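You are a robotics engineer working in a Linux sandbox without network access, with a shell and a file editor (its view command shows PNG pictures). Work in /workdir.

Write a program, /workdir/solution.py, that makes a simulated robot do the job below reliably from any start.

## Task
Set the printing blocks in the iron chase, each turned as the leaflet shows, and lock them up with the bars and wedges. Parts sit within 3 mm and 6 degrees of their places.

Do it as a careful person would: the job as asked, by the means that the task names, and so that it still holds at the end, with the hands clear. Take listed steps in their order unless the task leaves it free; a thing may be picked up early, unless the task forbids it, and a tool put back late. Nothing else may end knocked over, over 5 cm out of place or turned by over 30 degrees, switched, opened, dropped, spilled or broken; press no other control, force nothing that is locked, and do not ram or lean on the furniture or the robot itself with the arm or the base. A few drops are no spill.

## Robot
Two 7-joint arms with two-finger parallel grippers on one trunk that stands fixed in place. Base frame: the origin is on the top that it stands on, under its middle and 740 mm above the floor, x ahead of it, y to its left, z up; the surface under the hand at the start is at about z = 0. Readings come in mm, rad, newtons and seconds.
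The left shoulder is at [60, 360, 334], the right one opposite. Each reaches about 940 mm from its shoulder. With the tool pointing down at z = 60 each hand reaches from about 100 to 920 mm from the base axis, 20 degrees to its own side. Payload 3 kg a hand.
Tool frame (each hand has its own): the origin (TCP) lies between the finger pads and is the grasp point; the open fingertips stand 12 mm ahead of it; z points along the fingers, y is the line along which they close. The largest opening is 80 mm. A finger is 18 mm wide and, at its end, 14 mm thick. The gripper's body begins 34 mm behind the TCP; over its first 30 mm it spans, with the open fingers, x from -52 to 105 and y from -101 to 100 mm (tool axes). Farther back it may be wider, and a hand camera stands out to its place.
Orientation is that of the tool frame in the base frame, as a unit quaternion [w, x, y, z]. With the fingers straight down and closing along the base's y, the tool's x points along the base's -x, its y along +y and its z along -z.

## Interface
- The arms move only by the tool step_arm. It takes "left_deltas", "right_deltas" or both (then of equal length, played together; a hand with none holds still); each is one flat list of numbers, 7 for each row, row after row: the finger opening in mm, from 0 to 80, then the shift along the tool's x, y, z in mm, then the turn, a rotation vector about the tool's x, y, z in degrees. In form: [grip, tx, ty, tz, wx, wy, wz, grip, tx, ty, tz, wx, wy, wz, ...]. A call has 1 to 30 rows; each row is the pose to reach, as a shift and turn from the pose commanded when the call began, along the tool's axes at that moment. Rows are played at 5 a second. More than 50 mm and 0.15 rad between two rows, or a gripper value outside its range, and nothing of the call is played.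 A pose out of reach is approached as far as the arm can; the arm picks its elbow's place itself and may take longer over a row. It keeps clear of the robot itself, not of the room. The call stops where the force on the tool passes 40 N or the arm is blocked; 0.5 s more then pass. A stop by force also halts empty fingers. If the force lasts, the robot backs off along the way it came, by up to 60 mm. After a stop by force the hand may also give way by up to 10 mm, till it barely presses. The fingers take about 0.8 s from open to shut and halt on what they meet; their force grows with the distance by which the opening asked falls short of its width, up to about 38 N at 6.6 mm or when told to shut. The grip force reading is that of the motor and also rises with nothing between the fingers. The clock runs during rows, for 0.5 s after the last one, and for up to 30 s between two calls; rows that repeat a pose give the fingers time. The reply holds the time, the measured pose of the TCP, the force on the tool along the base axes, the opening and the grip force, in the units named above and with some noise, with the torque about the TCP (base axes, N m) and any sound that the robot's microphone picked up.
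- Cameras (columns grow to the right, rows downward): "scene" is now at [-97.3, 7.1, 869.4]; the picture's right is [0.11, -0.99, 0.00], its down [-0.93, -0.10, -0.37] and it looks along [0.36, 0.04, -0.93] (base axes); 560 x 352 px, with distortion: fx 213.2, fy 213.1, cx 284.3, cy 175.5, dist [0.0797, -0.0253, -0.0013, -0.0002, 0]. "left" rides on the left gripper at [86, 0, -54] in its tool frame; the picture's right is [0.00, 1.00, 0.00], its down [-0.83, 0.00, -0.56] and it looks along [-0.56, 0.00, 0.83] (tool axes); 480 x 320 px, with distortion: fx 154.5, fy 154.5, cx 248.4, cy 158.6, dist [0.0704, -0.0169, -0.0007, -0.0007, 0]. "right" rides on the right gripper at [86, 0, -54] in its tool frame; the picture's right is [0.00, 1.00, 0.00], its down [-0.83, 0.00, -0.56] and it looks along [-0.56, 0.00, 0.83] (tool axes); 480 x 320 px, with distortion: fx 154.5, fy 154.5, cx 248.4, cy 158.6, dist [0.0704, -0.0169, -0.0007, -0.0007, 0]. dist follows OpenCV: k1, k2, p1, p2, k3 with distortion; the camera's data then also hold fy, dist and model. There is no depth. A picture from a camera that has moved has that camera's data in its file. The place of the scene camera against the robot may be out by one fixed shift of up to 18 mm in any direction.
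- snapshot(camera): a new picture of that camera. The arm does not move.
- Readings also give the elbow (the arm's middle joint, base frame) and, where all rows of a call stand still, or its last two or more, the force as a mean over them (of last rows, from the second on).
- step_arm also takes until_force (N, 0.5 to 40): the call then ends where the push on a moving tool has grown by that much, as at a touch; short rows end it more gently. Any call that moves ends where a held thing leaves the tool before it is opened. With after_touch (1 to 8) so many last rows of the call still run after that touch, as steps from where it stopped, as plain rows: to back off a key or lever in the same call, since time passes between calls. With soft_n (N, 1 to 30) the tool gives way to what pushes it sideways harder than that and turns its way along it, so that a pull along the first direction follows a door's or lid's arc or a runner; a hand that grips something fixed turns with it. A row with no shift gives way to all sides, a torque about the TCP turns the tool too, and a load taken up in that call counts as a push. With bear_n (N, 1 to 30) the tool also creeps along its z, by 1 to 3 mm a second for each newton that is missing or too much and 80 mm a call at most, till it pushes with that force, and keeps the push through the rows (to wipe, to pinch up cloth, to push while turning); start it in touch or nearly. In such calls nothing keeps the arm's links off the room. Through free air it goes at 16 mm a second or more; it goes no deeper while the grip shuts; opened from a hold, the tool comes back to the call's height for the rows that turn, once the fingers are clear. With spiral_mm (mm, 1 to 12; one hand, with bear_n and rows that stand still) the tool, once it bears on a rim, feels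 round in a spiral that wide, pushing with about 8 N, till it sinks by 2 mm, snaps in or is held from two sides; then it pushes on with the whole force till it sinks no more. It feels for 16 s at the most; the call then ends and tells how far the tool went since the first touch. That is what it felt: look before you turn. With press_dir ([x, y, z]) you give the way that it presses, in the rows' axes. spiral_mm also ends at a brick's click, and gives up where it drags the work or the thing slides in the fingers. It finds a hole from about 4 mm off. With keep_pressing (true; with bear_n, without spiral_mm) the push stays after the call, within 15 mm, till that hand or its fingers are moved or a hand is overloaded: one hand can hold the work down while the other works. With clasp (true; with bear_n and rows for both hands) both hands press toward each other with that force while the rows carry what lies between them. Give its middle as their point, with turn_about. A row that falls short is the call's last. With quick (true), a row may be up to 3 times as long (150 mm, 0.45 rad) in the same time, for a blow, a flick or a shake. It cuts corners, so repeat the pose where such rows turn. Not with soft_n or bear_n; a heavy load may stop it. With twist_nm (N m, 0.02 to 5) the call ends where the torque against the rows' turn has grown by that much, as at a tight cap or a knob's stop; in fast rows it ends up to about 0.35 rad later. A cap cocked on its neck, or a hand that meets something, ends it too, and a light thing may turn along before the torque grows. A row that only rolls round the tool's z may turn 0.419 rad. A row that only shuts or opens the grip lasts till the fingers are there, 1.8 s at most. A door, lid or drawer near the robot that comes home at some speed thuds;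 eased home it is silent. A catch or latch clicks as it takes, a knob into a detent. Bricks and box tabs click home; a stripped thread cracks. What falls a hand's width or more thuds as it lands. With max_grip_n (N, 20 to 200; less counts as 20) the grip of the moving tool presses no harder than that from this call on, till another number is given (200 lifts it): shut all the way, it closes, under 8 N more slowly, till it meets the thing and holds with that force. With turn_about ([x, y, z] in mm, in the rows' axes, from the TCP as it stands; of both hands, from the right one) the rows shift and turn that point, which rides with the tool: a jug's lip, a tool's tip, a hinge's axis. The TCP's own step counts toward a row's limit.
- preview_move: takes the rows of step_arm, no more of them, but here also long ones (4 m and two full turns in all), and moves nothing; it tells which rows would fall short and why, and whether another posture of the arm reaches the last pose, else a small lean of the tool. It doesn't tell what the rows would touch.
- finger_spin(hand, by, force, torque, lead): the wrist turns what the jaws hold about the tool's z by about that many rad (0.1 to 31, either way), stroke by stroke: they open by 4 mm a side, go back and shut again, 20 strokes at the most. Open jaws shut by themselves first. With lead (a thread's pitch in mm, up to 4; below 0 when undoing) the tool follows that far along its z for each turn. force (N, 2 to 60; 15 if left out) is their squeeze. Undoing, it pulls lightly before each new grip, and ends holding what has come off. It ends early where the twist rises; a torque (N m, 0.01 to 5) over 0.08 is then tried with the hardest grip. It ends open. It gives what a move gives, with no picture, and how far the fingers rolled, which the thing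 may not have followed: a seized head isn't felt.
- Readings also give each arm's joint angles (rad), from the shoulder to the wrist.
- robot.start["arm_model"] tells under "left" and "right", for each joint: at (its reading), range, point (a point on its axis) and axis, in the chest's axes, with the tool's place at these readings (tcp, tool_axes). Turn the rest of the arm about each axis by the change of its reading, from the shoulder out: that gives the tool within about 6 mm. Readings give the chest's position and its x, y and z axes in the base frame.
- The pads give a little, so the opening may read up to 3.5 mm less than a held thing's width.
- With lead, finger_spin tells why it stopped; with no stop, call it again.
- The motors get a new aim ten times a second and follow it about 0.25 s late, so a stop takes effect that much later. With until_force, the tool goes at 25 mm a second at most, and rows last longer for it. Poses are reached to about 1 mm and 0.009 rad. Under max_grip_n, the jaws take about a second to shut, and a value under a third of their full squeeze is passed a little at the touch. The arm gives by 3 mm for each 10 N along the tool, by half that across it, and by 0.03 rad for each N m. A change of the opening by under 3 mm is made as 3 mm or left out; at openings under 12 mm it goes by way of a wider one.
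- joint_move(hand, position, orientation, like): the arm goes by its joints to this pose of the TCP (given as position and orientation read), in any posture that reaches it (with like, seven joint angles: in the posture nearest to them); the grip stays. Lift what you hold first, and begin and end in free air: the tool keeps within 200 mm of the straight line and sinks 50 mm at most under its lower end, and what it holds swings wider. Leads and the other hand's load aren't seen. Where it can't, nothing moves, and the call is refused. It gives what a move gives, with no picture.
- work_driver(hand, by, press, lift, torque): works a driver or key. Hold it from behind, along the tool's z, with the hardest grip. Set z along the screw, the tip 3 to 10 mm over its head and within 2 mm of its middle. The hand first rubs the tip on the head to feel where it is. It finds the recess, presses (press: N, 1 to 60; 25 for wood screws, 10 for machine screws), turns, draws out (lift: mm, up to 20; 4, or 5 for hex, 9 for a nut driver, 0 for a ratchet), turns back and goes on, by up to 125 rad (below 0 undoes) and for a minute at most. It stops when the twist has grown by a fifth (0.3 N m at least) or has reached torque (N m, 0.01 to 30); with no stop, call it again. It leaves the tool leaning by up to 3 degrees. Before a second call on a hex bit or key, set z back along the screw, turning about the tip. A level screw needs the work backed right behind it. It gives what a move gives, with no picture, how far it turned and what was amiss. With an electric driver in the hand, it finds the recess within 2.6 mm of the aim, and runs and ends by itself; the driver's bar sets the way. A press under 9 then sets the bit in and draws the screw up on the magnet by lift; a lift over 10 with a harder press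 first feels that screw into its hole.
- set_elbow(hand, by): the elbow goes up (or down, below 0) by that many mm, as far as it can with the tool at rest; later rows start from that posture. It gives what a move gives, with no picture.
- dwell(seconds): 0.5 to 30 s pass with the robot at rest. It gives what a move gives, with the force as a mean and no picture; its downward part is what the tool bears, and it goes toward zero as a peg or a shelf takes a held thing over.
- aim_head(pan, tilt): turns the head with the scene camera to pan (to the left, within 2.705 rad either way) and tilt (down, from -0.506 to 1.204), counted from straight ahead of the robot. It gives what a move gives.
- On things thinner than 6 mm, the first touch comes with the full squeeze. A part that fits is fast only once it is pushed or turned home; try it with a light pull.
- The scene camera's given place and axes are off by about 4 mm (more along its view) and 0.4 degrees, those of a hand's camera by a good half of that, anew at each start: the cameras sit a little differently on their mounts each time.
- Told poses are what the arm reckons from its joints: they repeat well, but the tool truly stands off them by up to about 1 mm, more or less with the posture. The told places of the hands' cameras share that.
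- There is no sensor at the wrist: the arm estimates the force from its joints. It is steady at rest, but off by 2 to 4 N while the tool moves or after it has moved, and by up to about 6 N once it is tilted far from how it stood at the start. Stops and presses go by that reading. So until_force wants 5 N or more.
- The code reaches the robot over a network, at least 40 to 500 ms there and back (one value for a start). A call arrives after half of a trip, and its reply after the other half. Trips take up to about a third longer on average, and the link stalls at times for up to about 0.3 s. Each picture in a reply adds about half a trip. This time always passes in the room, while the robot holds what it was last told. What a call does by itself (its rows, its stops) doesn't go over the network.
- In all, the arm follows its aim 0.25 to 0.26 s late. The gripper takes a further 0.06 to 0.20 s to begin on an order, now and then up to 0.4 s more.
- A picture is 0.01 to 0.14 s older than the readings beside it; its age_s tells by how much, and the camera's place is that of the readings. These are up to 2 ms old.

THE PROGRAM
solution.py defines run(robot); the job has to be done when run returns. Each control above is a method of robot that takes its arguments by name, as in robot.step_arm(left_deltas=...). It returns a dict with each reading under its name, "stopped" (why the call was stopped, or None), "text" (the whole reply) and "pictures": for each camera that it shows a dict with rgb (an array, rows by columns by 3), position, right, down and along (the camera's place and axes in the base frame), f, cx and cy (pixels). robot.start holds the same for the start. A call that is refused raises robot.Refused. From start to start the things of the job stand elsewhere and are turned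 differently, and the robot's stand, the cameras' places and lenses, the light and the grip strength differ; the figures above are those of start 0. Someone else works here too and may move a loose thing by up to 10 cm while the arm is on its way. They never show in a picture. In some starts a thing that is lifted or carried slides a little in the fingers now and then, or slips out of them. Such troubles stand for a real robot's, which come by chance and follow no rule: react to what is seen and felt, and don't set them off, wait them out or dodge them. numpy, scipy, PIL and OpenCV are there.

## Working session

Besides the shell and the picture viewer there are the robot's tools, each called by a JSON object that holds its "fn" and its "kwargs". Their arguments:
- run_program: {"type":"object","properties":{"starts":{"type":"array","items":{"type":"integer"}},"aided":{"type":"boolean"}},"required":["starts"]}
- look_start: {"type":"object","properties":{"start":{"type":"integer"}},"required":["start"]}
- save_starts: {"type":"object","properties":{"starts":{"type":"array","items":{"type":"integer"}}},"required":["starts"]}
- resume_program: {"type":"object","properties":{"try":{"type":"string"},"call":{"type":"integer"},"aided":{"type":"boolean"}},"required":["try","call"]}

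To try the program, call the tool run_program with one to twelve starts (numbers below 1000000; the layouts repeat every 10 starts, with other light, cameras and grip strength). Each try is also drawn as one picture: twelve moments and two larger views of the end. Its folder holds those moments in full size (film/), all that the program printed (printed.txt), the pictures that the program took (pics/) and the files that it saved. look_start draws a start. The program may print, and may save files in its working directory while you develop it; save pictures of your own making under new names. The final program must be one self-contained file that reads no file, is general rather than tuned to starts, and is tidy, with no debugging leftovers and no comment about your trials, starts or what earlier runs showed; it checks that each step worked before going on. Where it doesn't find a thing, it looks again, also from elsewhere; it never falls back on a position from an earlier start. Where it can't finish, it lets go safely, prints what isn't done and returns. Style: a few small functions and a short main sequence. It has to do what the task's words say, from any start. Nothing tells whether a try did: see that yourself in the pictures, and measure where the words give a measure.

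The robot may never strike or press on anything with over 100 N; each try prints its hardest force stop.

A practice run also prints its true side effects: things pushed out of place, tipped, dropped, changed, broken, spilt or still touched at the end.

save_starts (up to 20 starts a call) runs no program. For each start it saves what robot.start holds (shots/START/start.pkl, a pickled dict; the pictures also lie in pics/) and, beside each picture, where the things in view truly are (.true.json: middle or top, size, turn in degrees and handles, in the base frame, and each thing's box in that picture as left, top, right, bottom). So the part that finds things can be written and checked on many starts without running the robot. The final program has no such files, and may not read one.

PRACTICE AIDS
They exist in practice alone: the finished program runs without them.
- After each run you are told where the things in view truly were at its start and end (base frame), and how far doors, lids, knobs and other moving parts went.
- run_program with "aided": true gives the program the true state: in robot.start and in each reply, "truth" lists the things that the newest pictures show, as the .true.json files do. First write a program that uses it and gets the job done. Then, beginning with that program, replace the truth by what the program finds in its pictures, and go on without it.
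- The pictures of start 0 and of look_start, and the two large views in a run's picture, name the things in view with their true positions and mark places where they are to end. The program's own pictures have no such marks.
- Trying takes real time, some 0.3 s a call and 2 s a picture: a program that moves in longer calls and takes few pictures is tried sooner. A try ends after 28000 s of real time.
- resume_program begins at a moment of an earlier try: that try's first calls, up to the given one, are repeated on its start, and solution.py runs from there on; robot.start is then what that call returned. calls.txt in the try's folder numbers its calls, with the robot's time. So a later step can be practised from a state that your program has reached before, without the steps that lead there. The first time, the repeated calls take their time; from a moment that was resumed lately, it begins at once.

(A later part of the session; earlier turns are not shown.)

```bash
cd /workdir; ls dev runs | head -100; wc -l dev/p*.py; cat dev/p6_job.py
```

```text
dev:
args.py
build.sh
cam.py
collect.py
data.py
ed.py
kin.py
layouts.py
log.py
mkcal.py
mkparts.py
mont.py
p1_geometry.py
p2_vision.py
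p3_arm.py
p4_cell.py
p5_plans.py
p6_job.py
probe.py
probe2.py
probe3.py
probe4.py
probe_data.py
resume.py
resume0.py
show.sh
t1.py
t10.py
t11.py
t12.py
t13.py
t14.py
t15.py
t16.py
t2.py
t3.py
t4.py
t5.py
t6.py
t7.py
t8.py
t9.py
touch.py
views.py

runs:
002_start1
003_start0
004_start0
005_start0
006_start1
006_start2
006_start3
006_start4
006_start5
006_start6
006_start7
006_start8
006_start9
007_start2
008_start0
009_start0
009_start6
010_start6
011_start6
012_start6
013_start6
014_start0
014_start6
015_start0
016_start0
017_start0
018_start0
019_start0
020_start0
021_start0
022_start1
022_start3
022_start4
022_start7
  145 dev/p1_geometry.py
  290 dev/p2_vision.py
  251 dev/p3_arm.py
  180 dev/p4_cell.py
  177 dev/p5_plans.py
  263 dev/p6_job.py
   29 dev/probe.py
   10 dev/probe2.py
   29 dev/probe3.py
   26 dev/probe4.py
    2 dev/probe_data.py
 1402 total


# ---------------------------------------------------------------- handling

def look_at(cell, arm, part, mm=8):
    """Brings the poses of a part under the hand and of its loose neighbours up to date."""
    view = arm.view()
    debug_view(arm, 'look', part, None, view)
    nearby = [other for other in cell.loose if other is not part and other.distance(arm.pose()[:3, 3]) < 130]
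    for one in [part] + nearby:
        seen = measure(view, one.kind, one.pose, cell.boxes(one), (mm, mm, 0, 4 if one.kind in BARS else 12, 0, 0))
        log("  look", one.kind, np.r_[difference(one.pose, seen.pose)][[0, 1, 5]], "rating %.2f" % seen.rating, on=one is part)
        if seen.rating > 1:
            one.pose = seen.pose
        elif one is part:
            raise Lost(part, "is not where it was")


def approach(cell, arm, part, grip, opening, start):
    """Takes the hand above a part, and looks where exactly it lies and whether there is still room to get at it."""
    arm.set_grip(opening)
    cell.travel(arm, start)
    look_at(cell, arm, part)
    if reach(cell, arm, part, part.pose @ grip, opening, margin=0, guess=arm.read("joint angles")) is None:
        cell.failed.append((arm, arm.pose()))
        raise Trouble(f"there is no room to get at the {part.kind} this way")


def lower(cell, arm, pose, short=2):
    """Goes down along the fingers to a pose; if something is in the way, goes up again and remembers it."""
    high = above(pose, arm.pose()[2, 3] - pose[2, 3])
    arm.move(high)
    arm.move(pose, until_force=10)
    log("  lower", np.r_[difference(pose, arm.pose())], str(arm.readings["stopped"])[:16])
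    if not close(arm.pose(), pose, 2 + short, 3):
        arm.move(high)
        cell.failed.append((arm, above(pose)))
        raise Trouble("something is in the way")


def let_go(arm, part):
    arm.held = None
    arm.set_grip(max(SIZES[part.kind][1], arm.read("opening")) + 5)
    arm.move(above(arm.pose()))


def pick_up(cell, arm, part, grip, start):
    approach(cell, arm, part, grip, open_for(part, grip), start)
    lower(cell, arm, part.pose @ grip)
    arm.set_grip(0)
    log("  grip", arm.read("opening"), arm.read("grasp_force"))
    if not arm.holds(part):
        let_go(arm, part)
        raise Lost(part, "did not come between the fingers")
    arm.held = part
    arm.move(raised(arm.pose(), 3), above(arm.pose()))


def thread_in(cell, arm, grip, goal):
    """Dips one end of the long bar into the chase and feels for the wall; returns its pose between the walls."""
    lower(cell, arm, goal @ frame(-4, 0, 5, pitch=4) @ grip, 5)
    arm.move(goal @ frame(5, 0, 5, pitch=4) @ grip, speed=5, until_force=7)
    along = (inv(goal) @ arm.pose() @ inv(grip))[0, 3]
    log("  wall at", along, str(arm.readings["stopped"])[:16], arm.read("contact_force"))
    return goal @ frame(along - .8)


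def set_down(cell, arm, grip, goal, end):
    part = arm.held
    cell.travel(arm, end, load_balls(part, inv(grip)))
    if part.kind not in BLOCKS: debug_view(arm, 'held', part, grip)
    if part.kind == "long bar" and cell.in_chase(goal):
        goal = thread_in(cell, arm, grip, goal)
    lower(cell, arm, goal @ grip, 7)
    let_go(arm, part)
    part.pose = goal.copy()


def put_back(cell, arm, grip, start):
    """Sets the held part down where it came from, or else gently where it is."""
    part = arm.held
    try:
        set_down(cell, arm, grip, part.pose, start)
    finally:
        if arm.held:
            arm.move(raised(arm.pose(), TIP - arm.pose()[2, 3]), until_force=8)
            part.pose = arm.pose() @ inv(grip)
            let_go(arm, part)


def carry(cell, arm, part, grip, goal, start, end):
    """Takes a part to the goal; if that fails, puts it back."""
    pick_up(cell, arm, part, grip, start)
    try:
        set_down(cell, arm, grip, goal, end)
    finally:
        if arm.held:
            put_back(cell, arm, grip, start)


def bear_on(arm, tool, mm):
    """Sets the shut fingertips down at a pose and aims so many mm deeper; returns how far over the pose they stay."""
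    arm.move(above(tool, arm.pose()[2, 3] - tool[2, 3]))
    arm.move(raised(tool, 3), until_force=10)
    arm.move(raised(arm.pose(), -3 - mm), speed=10, until_force=26)
    log("  bear", np.r_[difference(tool, arm.pose())], str(arm.readings["stopped"])[:16], arm.read("contact_force"))
    return arm.pose()[2, 3] - tool[2, 3]


def draw(arm, part, grip, poses, speed):
    """Bears on a part's top and takes it along through these poses; returns how far it stands proud."""
    proud = bear_on(arm, part.pose @ grip, 2.7)
    arm.move(*[raised(pose @ grip, proud) for pose in poses], speed=speed, until_force=20)
    log("  draw", np.r_[difference(poses[-1] @ grip, arm.pose())], str(arm.readings["stopped"])[:16], arm.read("contact_force"))
    moved = arm.pose() @ inv(grip)
    part.pose = frame(*moved[:2, 3], part.pose[2, 3], heading(moved))
    arm.move(raised(arm.pose(), 6), above(raised(arm.pose(), 3)))
    return proud


def shove(arm, part, grip, goal):
    """Sets the shut fingertips on the rim behind a bar and pushes it along to the goal."""
    proud = bear_on(arm, part.pose @ grip @ frame(3.5), 2.5)
    arm.move(raised(goal @ grip @ frame(-1.5), proud), speed=15, until_force=20)
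    log("  shove", np.r_[difference(goal @ grip, arm.pose())], str(arm.readings["stopped"])[:16], arm.read("contact_force"))
    part.pose = goal @ frame(*difference(goal @ grip, arm.pose())[0][0] * grip[:2, 0])
    back = arm.pose() @ frame(2.5)
    arm.move(back, above(back, HOVER + 3))
    return proud


def drag(cell, arm, part, grip, opening, goal, start):
    shift = goal @ inv(part.pose)
    approach(cell, arm, part, grip, opening, start)
    if opening:
        lower(cell, arm, part.pose @ grip)
        arm.set_grip(0)
        log("  pinch", arm.read("opening"), arm.read("grasp_force"))
        arm.move(raised(arm.pose(), 2), raised(shift @ arm.pose(), 2), until_force=15)
        part.pose = shift @ part.pose
        let_go(arm, part)
    else:
        draw(arm, part, grip, [shift @ part.pose], 8)
    look_at(cell, arm, part, 16)


def working_poses(place):
    """Where the shut fingertips work on a part at this place: on its top, or behind a bar with the camera outside."""
    if place.kind not in BARS:
        return [place.pose @ touch(place.kind, turn=turn) for turn in (0, 90, 180, 270)]
    x, y = place.pose[:2, 1] * np.sign(place.pose[:2, 1].sum())
    return [frame(*place.pose[:2, 3] - (16 * x, 16 * y), RIM, 90 * y) @ DOWN @ frame(z=-TIP)]


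def go_above(cell, part, place):
    """Takes the nearest hand that can work a part into its place above it; returns the arm and the tool's pose on it."""
    alike = place.nearest_alike(inv(cell.chase) @ part.pose)
    ways = product(cell.arms, [inv(alike) @ tool for tool in working_poses(place)])
    for arm, grip in sorted(ways, key=lambda way: np.linalg.norm(np.r_[difference(way[0].pose(), part.pose @ way[1])])):
        tools = [above(part.pose @ grip), part.pose @ grip, goal_for(arm, part, place) @ grip]
        q = cell.posture(arm, tools, NO_BALLS, cell.boxes(part), margin=0)
        if q is not None:
            arm.set_grip(0)
            cell.travel(arm, q)
            return arm, grip
    raise Trouble(f"no hand gets above the {part.kind}")


def slide_home(cell, part, place):
    """Slides a block or bar that lies beside its place till it is seen to sit there."""
    part.pose[2, 3] = place.pose[2, 3]
    arm, grip = go_above(cell, part, place)
    goal, toward = goal_for(arm, part, place), arm.chase[:2, :2] @ homeward(part.kind)
    look_at(cell, arm, part)
    for tolerance in (1.5, 2, 2.5):
        log("  off", np.r_[difference(goal, part.pose)][[0, 1, 5]])
        if part.kind in BLOCKS:
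            proud = draw(arm, part, grip, [frame(*toward * mm) @ goal for mm in (-1, 2.2)], 20)
        else:
            proud = shove(arm, part, grip, goal)
        look_at(cell, arm, part)
        # The short bar goes the rest of its way lengthwise when the long one is pushed against its end.
        lengthwise = frame(difference(goal, part.pose)[0][0] * (part.kind in BARS))
        if proud < 2 and close(part.pose, goal @ lengthwise, tolerance, 2.5):
            log("  home", np.r_[difference(goal, part.pose)][[0, 1, 5]])
            return
    raise Trouble(f"the {part.kind} does not go home")


def press_home(cell, part, place):
    """Presses a wedge down till it stands on the chase's floor."""
    arm, grip = go_above(cell, part, place)
    goal = goal_for(arm, part, place)
    proud = bear_on(arm, goal @ grip, 8)
    arm.move(above(goal @ grip, HOVER + 8))
    look_at(cell, arm, part, 4)
    log("  home", np.r_[difference(goal, part.pose)][[0, 1, 5]])
    if abs(proud) > 1.5 or not close(part.pose, goal, 3, 5):
        raise Trouble("the wedge does not go home")


# ---------------------------------------------------------------- the job's sequence

def advance(cell, place):
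    """Does the next step toward filling a place; True once it is filled."""
    for part in cell.loose:
        if belongs(cell, part, place):
            (press_home if part.kind == "wedge" else slide_home)(cell, part, place)
            cell.loose.remove(part)
            cell.laid.append(part)
            return True
    step = next(steps(cell, place), None)
    if step is None:
        cell.failed.clear()
        cell.search(cell.chase[1, 3])
        raise Trouble(f"no {place.kind} can be reached")
    log(type(step).__name__, step.arm.hand, step.part.kind, step.part.pose[:2, 3], "->", step.goal[:3, 3], "tilt %.0f" % np.degrees(np.arccos(-step.grip[2, 2])), "t", cell.readings["time"])
    (carry if isinstance(step, Carry) else drag)(cell, *step)
    return False


def fill(cell, place):
    """Gets a part of the right kind to sit at this place."""
    for _ in range(16):
        try:
            if advance(cell, place):
                return
        except Trouble as trouble:
            print(f"Trying again: {trouble}.")
            if isinstance(trouble, Lost):
                cell.loose.remove(trouble.part)
                cell.search(trouble.part.pose[1, 3])
    raise Trouble(f"a {place.kind} could not be set")


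def inspect(cell):
    """Looks at the laid parts from two sides; those that are not seen at their places count as loose again."""
    views = [cell.view_from(cell.chase @ frame(x, y, 130, turn) @ DOWN) for x, y, turn in ((-20, 0, 0), (20, -30, 90))]
    for place, part in product(PLACES, list(cell.laid)):
        if belongs(cell, part, place):
            goal = goal_for(cell, part, place)
            seen = [measure(view, part.kind, goal, cell.boxes(part), (4, 4, 0, 4, 0, 0)) for view in views if view]
            log("inspect", part.kind, *["%s %.2f" % (np.r_[difference(goal, s.pose)][[0, 1, 5]], s.rating) for s in seen])
            if not any(one.rating > 1 and close(one.pose, goal, 2.5, 4) for one in seen):
                cell.laid.remove(part)
                cell.loose.append(part)


def run(robot):
    cell = Cell(robot)
    try:
        survey(cell)
        for kinds in (BLOCKS, BLOCKS + BARS, tuple(SIZES)):
            for place in unfilled(cell, kinds):
                fill(cell, place)
            inspect(cell)
            for place in unfilled(cell, kinds):
                fill(cell, place)
    except Trouble as trouble:
        print(f"Not done: {trouble}. Still to set: {', '.join(place.kind for place in unfilled(cell, SIZES))}.")
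    for arm in cell.arms:
        with suppress(Trouble):
            cell.swing(arm, arm.chain.parked(cell.chase[:3, 3]))
```

```bash
cd /workdir; cat dev/p1_geometry.py dev/p2_vision.py
```

```text
"""Sets the printing blocks in the chase as the leaflet shows and locks them up.

Lengths are in mm, angles of frames in degrees, joint angles in rad. Poses are 4 x 4 matrices.
"""
from collections import Counter, namedtuple
from contextlib import suppress
from itertools import combinations, product

import cv2
import numpy as np
from scipy import ndimage
from scipy.sparse.csgraph import dijkstra
from scipy.spatial.transform import Rotation

inv = np.linalg.inv
RNG = np.random.default_rng(0)


class Trouble(Exception):
    """A step did not work out."""


class Lost(Trouble):
    """A part is not where it was thought to be."""

    def __init__(self, part, how):
        super().__init__(f"a {part.kind} {how}")
        self.part = part


# ---------------------------------------------------------------- geometry

def frame(x=0, y=0, z=0, yaw=0, pitch=0, roll=0):
    """A pose, or a stack of poses if arrays are given."""
    v = np.stack(np.broadcast_arrays(x, y, z, yaw, pitch, roll), -1).astype(float)
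    pose = np.zeros(v.shape[:-1] + (4, 4))
    pose[..., :3, :3] = Rotation.from_euler("ZYX", v[..., 3:], degrees=True).as_matrix()
    pose[..., :3, 3], pose[..., 3, 3] = v[..., :3], 1
    return pose


def apply(pose, points):
    return np.asarray(points, float) @ np.swapaxes(pose[..., :3, :3], -1, -2) + pose[..., None, :3, 3]


def raised(pose, mm):
    return frame(z=mm) @ pose


def heading(pose):
    return np.degrees(np.arctan2(pose[1, 0], pose[0, 0]))


def difference(a, b):
    """The shift and the rotation vector from pose a to pose b, in a's axes."""
    step = inv(a) @ b
    return step[:3, 3], Rotation.from_matrix(step[:3, :3]).as_rotvec(degrees=True)


def close(a, b, mm, degrees):
    shift, turn = difference(a, b)
    return np.linalg.norm(shift) <= mm and np.linalg.norm(turn) <= degrees


def grid(*axes):
    return np.stack(np.meshgrid(*axes, indexing="ij"), -1).reshape(-1, len(axes)).astype(float)


class Box:
    def __init__(self, pose, size):
        self.pose, self.half = pose, np.array(size) / 2

    def distance(self, points):
        out = np.abs((points - self.pose[:3, 3]) @ self.pose[:3, :3]) - self.half
        return np.linalg.norm(np.maximum(out, 0), axis=-1) + np.minimum(out.max(-1), 0)

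    def hides(self, eye, points, margin):
        """Whether the box, grown by the margin, lies between the eye and each point."""
        eye, points = apply(inv(self.pose), [eye]), apply(inv(self.pose), points)
        cuts = (np.array([[[-1]], [[1]]]) * (self.half + margin) - eye) / (points - eye + 1e-9)
        enter, leave = cuts.min(0).max(1), cuts.max(0).min(1)
        return (enter < leave) & (enter < 1) & (leave > 0)


class Fence(Box):
    """An upright cylinder that the robot keeps its hands out of. It hides nothing."""

    def distance(self, points):
        x, y, z = np.moveaxis(points - self.pose[:3, 3], -1, 0)
        return np.maximum(np.hypot(x, y) - self.half[0], abs(z) - self.half[2])

    def hides(self, eye, points, margin):
        return np.zeros(len(points), bool)


DOWN = frame(pitch=180)


# ---------------------------------------------------------------- the job

# The chase's frame lies on the table under its middle, x to the far side and y to the left.
INNER, OUTER = np.array([175.5, 221]) / 2, np.array([210, 255]) / 2
FLOOR, RIM = 6, 18
NOTCH_WIDTH, NOTCH_DEPTH = 31, 5.5
NEAR_NOTCHES, RIGHT_NOTCH = (65.0, -25.6), 19.7
LEAFLETS, LEAFLET_LEAN = ((422, 302), (303, 264)), 29

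BLOCKS, BARS = ("leaf", "petal", "ring", "wave"), ("short bar", "long bar")
SIZES = {"short bar": (134, 14, 14), "long bar": (218, 14, 14), "wedge": (30, 30, 25), **dict.fromkeys(BLOCKS, (45, 45, 28))}
SAME_AFTER = {"leaf": 90, "petal": 360, "ring": 90, "wave": 360, "short bar": 180, "long bar": 180, "wedge": 90}
# The ranges of hue and warmth that a part's top shows.
TINTS = {"leaf": ((-1, -.3), (.1, 1)), "petal": ((.17, .8), (.25, 1.3)), "ring": ((.18, .7), (-.2, .45)),
         "wave": ((-.05, .17), (-.35, .35)), "wedge": ((-.01, .2), (.25, 1.1)),
         "short bar": ((-.25, .02), (.17, 1.1)), "long bar": ((-.25, .02), (.17, 1.1))}

# The leaflet's rows, from the far one on, each from the left: kind and turn.
PATTERN = [[("leaf", 0), ("petal", 180), ("petal", 90), ("leaf", 0)],
           [("ring", 0), ("petal", -90), ("petal", 0), ("ring", 0)],
           [("wave", 0), ("wave", 0), ("wave", 0), ("wave", 0)]]


class Part(Box):
    def __init__(self, kind, pose):
        super().__init__(pose, SIZES[kind])
        self.kind, self.rating = kind, 0

    def poses_alike(self):
        return self.pose @ frame(yaw=np.arange(0, 360, SAME_AFTER[self.kind]))

    def nearest_alike(self, pose):
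        """Of the poses that look the same as this part's, the one that is turned least from the given one."""
        return max(self.poses_alike(), key=lambda alike: alike[:3, 0] @ pose[:3, 0])


def places():
    """Every part at its place in the chase's frame, in the leaflet's order."""
    far, left = INNER
    spots = [(kind, far - 22.5 - 45 * r, left - 22.5 - 45 * c, turn)
             for r, row in enumerate(PATTERN) for c, (kind, turn) in enumerate(row)]
    spots += [("short bar", far - 67.5, left - 187, 0), ("long bar", far - 142, 0, 90)]
    spots += [("wedge", far - 165, y, 0) for y in NEAR_NOTCHES] + [("wedge", RIGHT_NOTCH, left - 210.2, 90)]
    return [Part(kind, frame(x, y, FLOOR + SIZES[kind][2] / 2, turn)) for kind, x, y, turn in spots]


PLACES = places()


# ---------------------------------------------------------------- pictures

class View:
    """A hand camera's picture, with what the gripper hides of it."""

    def __init__(self, picture, tool, opening, mount):
        self.lens, self.image, self.blurred = picture, picture["rgb"].astype(np.float32), {}
        self.tool, correction = tool, tool @ mount @ inv(tool)
        self.eye = apply(correction, [picture["position"]])[0]
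        self.axes = np.array([picture["right"], picture["down"], picture["along"]]) @ correction[:3, :3].T
        self.cover = [Box(tool @ frame(z=-70), (48, 204, 72))]
        for side in (-1, 1):
            self.cover += [Box(tool @ frame(0, side * (opening / 2 + 7), 3), (18, 14, 18)),
                           Box(tool @ frame(0, side * (opening / 2 + 17), -20), (21, 20, 30))]

    def pixels(self, points):
        local = (points - self.eye) @ self.axes.T
        x, y = np.moveaxis(np.clip(local[..., :2] / np.maximum(local[..., 2:], 1), -1.75, 1.75), -1, 0)
        k1, k2, p1, p2, k3 = self.lens["dist"]
        r = np.minimum(x * x + y * y, 3.2)
        gain = 1 + r * (k1 + r * (k2 + r * k3))
        return np.stack([self.lens["cx"] + self.lens["f"] * (x * gain + 2 * p1 * x * y + p2 * (r + 2 * x * x)),
                         self.lens["cy"] + self.lens["fy"] * (y * gain + 2 * p2 * x * y + p1 * (r + 2 * y * y))], -1)

    def colours(self, pixels, blur):
        if blur not in self.blurred:
            self.blurred[blur] = cv2.GaussianBlur(self.image, (0, 0), blur)
        at = pixels.astype(np.float32).reshape(len(pixels), -1, 2)
        found = cv2.remap(self.blurred[blur], at, None, cv2.INTER_CUBIC, borderMode=cv2.BORDER_REPLICATE)
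        return np.maximum(found, 0).reshape(pixels.shape[:-1] + (3,))

    def sees(self, points, boxes=(), margin=1):
        flat = points.reshape(-1, 3)
        pixels = self.pixels(flat)
        seen = ((pixels > 2) & (pixels < np.array(self.image.shape[1::-1]) - 3)).all(1)
        for box, grow in [(b, 1.5) for b in self.cover] + [(b, margin) for b in boxes]:
            seen &= ~box.hides(self.eye, flat, grow)
        return seen.reshape(points.shape[:-1])

    def plane(self, xs, ys, z, blur):
        """The colours on a level grid, and its points."""
        points = grid(xs, ys, [z]).reshape(len(xs), len(ys), 3)
        return self.colours(self.pixels(points), blur), points

    def grain(self, point):
        """The size of a pixel at this point."""
        return max((point - self.eye) @ self.axes[2], 40) / self.lens["f"]


def tint(colours):
    """Hue (green to purple) and warmth (blue to orange); the light changes mostly the warmth."""
    red, green, blue = np.moveaxis(np.log(colours + 8), -1, 0)
    return .8 * red + .6 * blue - 1.4 * green, .6 * red - .8 * blue + .2 * green


def coloured_like(kind, colours, margin=0):
    hue, warmth = tint(colours)
    (h0, h1), (w0, w1) = np.add(TINTS[kind], (-margin, margin))
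    return (h0 < hue) & (hue < h1) & (w0 < warmth) & (warmth < w1)


def ink(kind, x, y):
    """Where a block's face is inked."""
    big, small = np.maximum(abs(x), abs(y)), np.minimum(abs(x), abs(y))
    if kind == "leaf":
        leaves = big - small < 9.5 * np.sin(np.pi * np.minimum((big + small + 3) / 40, 1))
        return leaves | (np.hypot(big - 15.8, small) < 2.5)
    if kind == "ring":
        return (abs(np.hypot(x, y) - 18) < 2) | (np.hypot(big - 7.9, small) < 5.3)
    if kind == "wave":
        lower = np.hypot(x + 22.7, abs(y) - 22.5)
        radius = np.where(lower < 24.4, lower, np.hypot(x + 5, y))
        return (radius < 22.5) & (radius % 6.3 < 3.7)
    radius, off = np.hypot(x - 22.7, y - 22.7), abs(np.arctan2(22.7 - y, 22.7 - x) % (np.pi / 8) - np.pi / 16)
    along, across = radius * np.cos(off) - 34.8, radius * np.sin(off)
    return (radius < 9.9) | (radius > 12.6) & (along < 0) & (across < 6 + .19 * along) | (np.hypot(along, across) < 6)


def face_shade(kind, points, blur):
    """How light a block's face is at these points, when blurred by so many mm."""
    x, y = np.mgrid[-32:32.1:.5, -32:32.1:.5]
    shade = np.where(np.maximum(abs(x), abs(y)) > 22.5, .1, 1. - ink(kind, x, y))
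    return ndimage.map_coordinates(ndimage.gaussian_filter(shade, 2 * blur), (points[..., :2].T + 32) * 2, order=1).T


def print_rating(view, kind, pose, boxes, blur):
    """A function that rates poses of a block near this one by the likeness of its print."""
    points = grid(np.linspace(-21, 21, 20), np.linspace(-21, 21, 20), [14.5])
    points = points[view.sees(apply(pose, points), boxes)]
    if len(points) < 240:
        return None
    near = np.exp(-np.sum((points[:, None] - points) ** 2, -1) / (60 * blur ** 2))

    def detail(values):
        values = values - values @ (near / near.sum(0))
        return values / (np.linalg.norm(values, axis=-1, keepdims=True) + .05)
    wanted = detail(np.log(face_shade(kind, points * 1.02, .85 * blur * view.grain(pose[:3, 3])) + .5))
    return lambda poses: detail(np.log(view.colours(view.pixels(apply(poses, points)), blur - .6)[..., 1] + 10)) @ wanted


def chase_edges(eye):
    """The chase's outer edge, and the top and foot of the inner walls that face the eye."""
    (x, y), half, deep = INNER, NOTCH_WIDTH / 2, NOTCH_DEPTH
    line = [(x, y), (-x, y)]
    for at in NEAR_NOTCHES:
        line += [(-x, at + half), (-x - deep, at + half), (-x - deep, at - half), (-x, at - half)]
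    line += [(-x, -y), (RIGHT_NOTCH - half, -y), (RIGHT_NOTCH - half, -y - deep),
             (RIGHT_NOTCH + half, -y - deep), (RIGHT_NOTCH + half, -y), (x, -y), (x, y)]
    edges = []
    for a, b in zip(np.array(line), np.array(line[1:])):
        inward = (b - a)[::-1] * [-1, 1] / np.linalg.norm(b - a)
        if inward @ (eye[:2] - a) > .15 * eye[2]:
            edges += [(np.r_[a, z], np.r_[b, z]) for z in (FLOOR, RIM)]
    corners = np.c_[OUTER * [(1, 1), (-1, 1), (-1, -1), (1, -1), (1, 1)], np.full(5, RIM)]
    return edges + list(zip(corners, corners[1:]))


def box_edges(kind, eye):
    """The edges of a part's faces that face the eye; a wedge's tapered foot is left out."""
    corners, edges = grid(*[(-1, 1)] * 3) * (np.array(SIZES[kind]) - .4) / 2, []
    corners[::2, 2] += 5.5 * (kind == "wedge")
    for a, b in combinations(corners, 2):
        if (a != b).sum() == 1 and ((eye - a) * np.sign(a))[a == b].max() > .1 * np.linalg.norm(eye):
            edges.append((a, b))
    return edges


def edge_rating(view, kind, pose, boxes, blur):
    """A function that rates poses near this one by the contrast along the edges that are in sight."""
    eye, pieces = apply(inv(pose), [view.eye])[0], []
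    for a, b in chase_edges(eye) if kind == "chase" else box_edges(kind, eye):
        count = int(np.ceil(np.sqrt(np.linalg.norm(b - a) / 6)))
        pieces += list(np.linspace(a, b, 4 * count + 2)[1:-1].reshape(count, 4, 3))
    pieces = np.reshape(pieces, (-1, 4, 3))
    pieces = pieces[view.sees(apply(pose, pieces), boxes).all(1)]
    if len(pieces) < 6:
        return None
    pixels = view.pixels(apply(pose, pieces))
    across = (pixels[:, -1:] - pixels[:, :1])[..., ::-1] * [1, -1]
    across *= blur / (np.linalg.norm(across, axis=-1, keepdims=True) + 1e-6)
    light = view.colours(pixels, 6).mean((1, 2)) + 20

    def rate(poses):
        at = view.pixels(apply(poses, pieces.reshape(-1, 3))).reshape(len(poses), -1, 4, 2)
        step = (view.colours(at + across, blur) - view.colours(at - across, blur)).mean(2)
        contrast = np.linalg.norm(step, axis=-1) / light
        return (contrast / (contrast + .5)).mean(1)
    return rate


def climb(rate, spread, rounds, count=80):
    """The best rated values within about this spread, and their rating."""
    tries, limit = RNG.uniform(-1, 1, (4 * count, len(spread))) * spread, 1.5 * np.array(spread)
    for _ in range(rounds):
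        ratings = rate(tries)
        best = tries[np.argsort(-ratings)[:count // 6]]
        mix = RNG.normal(size=(count, len(best))) / np.sqrt(len(best))
        tries = np.vstack([best[:1], best[:4].mean(0) + 1.2 * mix @ (best - best[0])]).clip(-limit, limit)
    return best[0], ratings.max()


def fit(view, kind, pose, boxes, slack):
    """The pose that the view shows within the slack (x, y, z, yaw, pitch, roll) of this one, and its rating."""
    rating, slack = 0, np.array(slack, float)
    rater, rounds, count = (print_rating, 6, 42) if kind in BLOCKS else (edge_rating, 9, 80)
    for blur, spread in ((2.0, slack), (1.0, np.minimum(slack, 2.5))):
        rate = rater(view, kind, pose, boxes, blur)
        if not rate:
            return pose, 0
        best, rating = climb(lambda tries: rate(pose @ frame(*tries.T)), spread, rounds, count)
        pose = pose @ frame(*best)
    return pose, rating


def find_chase(view):
    """The chase's pose, and its rating, in a view from high up: it is grey where the table around it is blue."""
    colours, points = view.plane(np.arange(90, 520, 2), np.arange(-450, 450, 2), RIM, 1)
    warmth = tint(colours)[1]
    grey = np.clip(warmth - np.median(warmth), 0, .12)
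    shape = np.pad(np.ones(OUTER.astype(int), np.float32), 10)
    _, _, _, (j, i) = cv2.minMaxLoc(cv2.matchTemplate(grey, shape, cv2.TM_CCOEFF))
    x, y, _ = points[i + len(shape) // 2, j + len(shape.T) // 2]
    return fit(view, "chase", frame(x, y), (), (4, 4, 0, 6, 0, 0))


def calibrate(views, chase):
    """The correction of a camera's mount, and the chase's pose, that agree best with views from all round."""
    mount = np.eye(4)
    for blur, mm, tilt in ((2.5, 6, 0), (1.5, 2, 0), (1, .7, .3)):
        raters = [(edge_rating(view, "chase", chase, (), blur), view.tool) for view in views]

        def poses(values):
            x, y, z, pitch, roll, *place = values.T
            return mount @ frame(x, y, z, 0, pitch, roll), chase @ frame(place[0], place[1], 0, place[2])

        def rate(tries):
            mounts, chases = poses(tries)
            return np.mean([rater(tool @ inv(tool @ mounts) @ chases) for rater, tool in raters], 0)
        best, rating = climb(rate, (mm, mm, mm, tilt, tilt, mm, mm, mm / 2), 20, 120)
        mount, chase = poses(best)
    return mount, chase, rating


def find_leaflet(views, width, length):
    """A box behind a leaflet's leaning front, which is lighter than what lies around it, and its rating."""
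    def outline(grow):
        y, z = np.array([[-1, 1, 1, -1, -1], [-1, -1, 1, 1, -1]]) * [[width / 2 + grow], [length / 2 + grow]]
        corners = np.c_[0 * y, y, z + length / 2]
        return np.linspace(corners[:-1], corners[1:], 12)[1:-1].reshape(-1, 3)

    def rate(spots, reach):
        points = apply(frame(*spots.T[:2], 0, spots[:, 2], LEAFLET_LEAN), np.vstack([outline(-reach), outline(reach)]))
        light = np.log([view.colours(view.pixels(points), 1)[..., 0] + 10 for view in views])
        return np.clip(light[..., :40] - light[..., 40:], -.5, .5).mean((0, 2))
    spots = grid(np.arange(440, 640, 8), np.arange(-600, 601, 12), np.arange(-20, 21, 4))
    spot = spots[np.concatenate([rate(some, 9) for some in np.array_split(spots, 20)]).argmax()]
    best, rating = climb(lambda tries: rate(spot + tries, 4), (8, 12, 4), 8)
    x, y, yaw = spot + best
    return Box(frame(x, y, 0, yaw, LEAFLET_LEAN) @ frame(60, 0, length / 2), (120, width, length)), rating


def guess_blocks(view, kind, xs, ys):
    """Poses on a 2 mm grid where colour and print are roughly those of a block of this kind."""
    colours, _ = view.plane(xs, ys, 28, 1)
    picture, yaws = np.log(colours[..., 1] + 10), np.arange(0, SAME_AFTER[kind], 10)
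    patch = grid(np.arange(-26, 27, 2), np.arange(-26, 27, 2), [0]).reshape(27, 27, 3)
    shapes = [np.log(face_shade(kind, apply(frame(yaw=-yaw), patch), 2.5) + .5) for yaw in yaws]
    likeness = np.array([cv2.matchTemplate(picture, np.float32(shape), cv2.TM_CCOEFF_NORMED) for shape in shapes])
    best = likeness.max(0) * coloured_like(kind, cv2.blur(colours, (15, 15))[13:-13, 13:-13])
    return [frame(xs[i + 13], ys[j + 13], 14, yaws[likeness[:, i, j].argmax()])
            for i, j in np.argwhere((best == ndimage.maximum_filter(best, 15)) & (best > .56))]


def guess_wood(view, kind, xs, ys, boxes):
    """Poses on a 2 mm grid where patches have the colour and roughly the size of a bar or wedge."""
    length, width, height = SIZES[kind]
    colours, points = view.plane(xs, ys, height / 2, .7)
    wood = coloured_like(kind, colours)
    wood[wood] = view.sees(points[wood], boxes, 3)
    patches, count = ndimage.label(ndimage.binary_opening(wood, np.ones((4, 4))))
    for patch in range(1, count + 1):
        centre, sides, turn = cv2.minAreaRect(np.float32(points[patches == patch][:, :2]))
        if .8 * length < max(sides) < length + 2.2 * height and .6 * width < min(sides) < width + 1.6 * height:
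            turn += 90 * (sides[1] > sides[0])
            yield from frame(*centre, height / 2, turn + np.arange(0, 90 if kind == "wedge" else 1, 18))


def runs_on(view, bar, colour, boxes):
    """Whether a bar's colour is also seen beyond one of its ends."""
    beyond = apply(bar.pose, grid([-1, 1], [-.3, .3], [.99]) * (bar.half + [10, 0, 0]))
    clear = view.sees(beyond, boxes) & ~bar.hides(view.eye, beyond + 30 * (beyond - view.eye), 2)
    off = np.transpose(tint(view.colours(view.pixels(beyond), .7))) - tint(colour)
    return (np.abs(off[clear]) < (.1, .25)).all(1).any()


def measure(view, kind, pose, boxes, slack):
    """The part that the view shows near this pose, with a rating that is above 1 where it is surely one."""
    pose, rating = fit(view, kind, pose, boxes, slack)
    part = Part(kind, pose)
    span = np.linspace(-.7, .7, 9)
    top = apply(pose, grid(span, span, [1]) * part.half)
    seen = view.sees(top, boxes)
    if seen.mean() > .5:
        colour = view.colours(view.pixels(top), .7)[seen].mean(0)
        if coloured_like(kind, colour, .02) and not (kind in BARS and runs_on(view, part, colour, boxes)):
            part.rating = rating / (.67 if kind in BLOCKS else .25)
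    return part


def find_parts(view, kinds, middle, reach, boxes):
    """The parts that a view shows on the table, within a reach (x, y) of a point."""
    xs, ys = (np.arange(-r, r, 2) + m for m, r in zip(middle, reach))
    found = []
    for kind in sorted(kinds, key=lambda kind: kind not in BLOCKS):
        guesses = guess_blocks(view, kind, xs, ys) if kind in BLOCKS else guess_wood(view, kind, xs, ys, boxes + found)
        parts = [measure(view, kind, pose, boxes, (5, 5, 0, 10, 0, 0)) for pose in guesses]
        found = best_apart(found + parts)
    return found


def best_apart(parts):
    """The best rated of these parts, leaving out doubtful ones and those that overlap a better one."""
    kept = []
    for part in sorted(parts, key=lambda part: (part.kind != "long bar", -part.rating)):
        inner = apply(part.pose, grid(np.linspace(-.8, .8, 15), [-.5, .5], [0]) * part.half)
        if part.rating > 1 and all(other.distance(inner).min() > 0 for other in kept):
            kept.append(part)
    return kept
```

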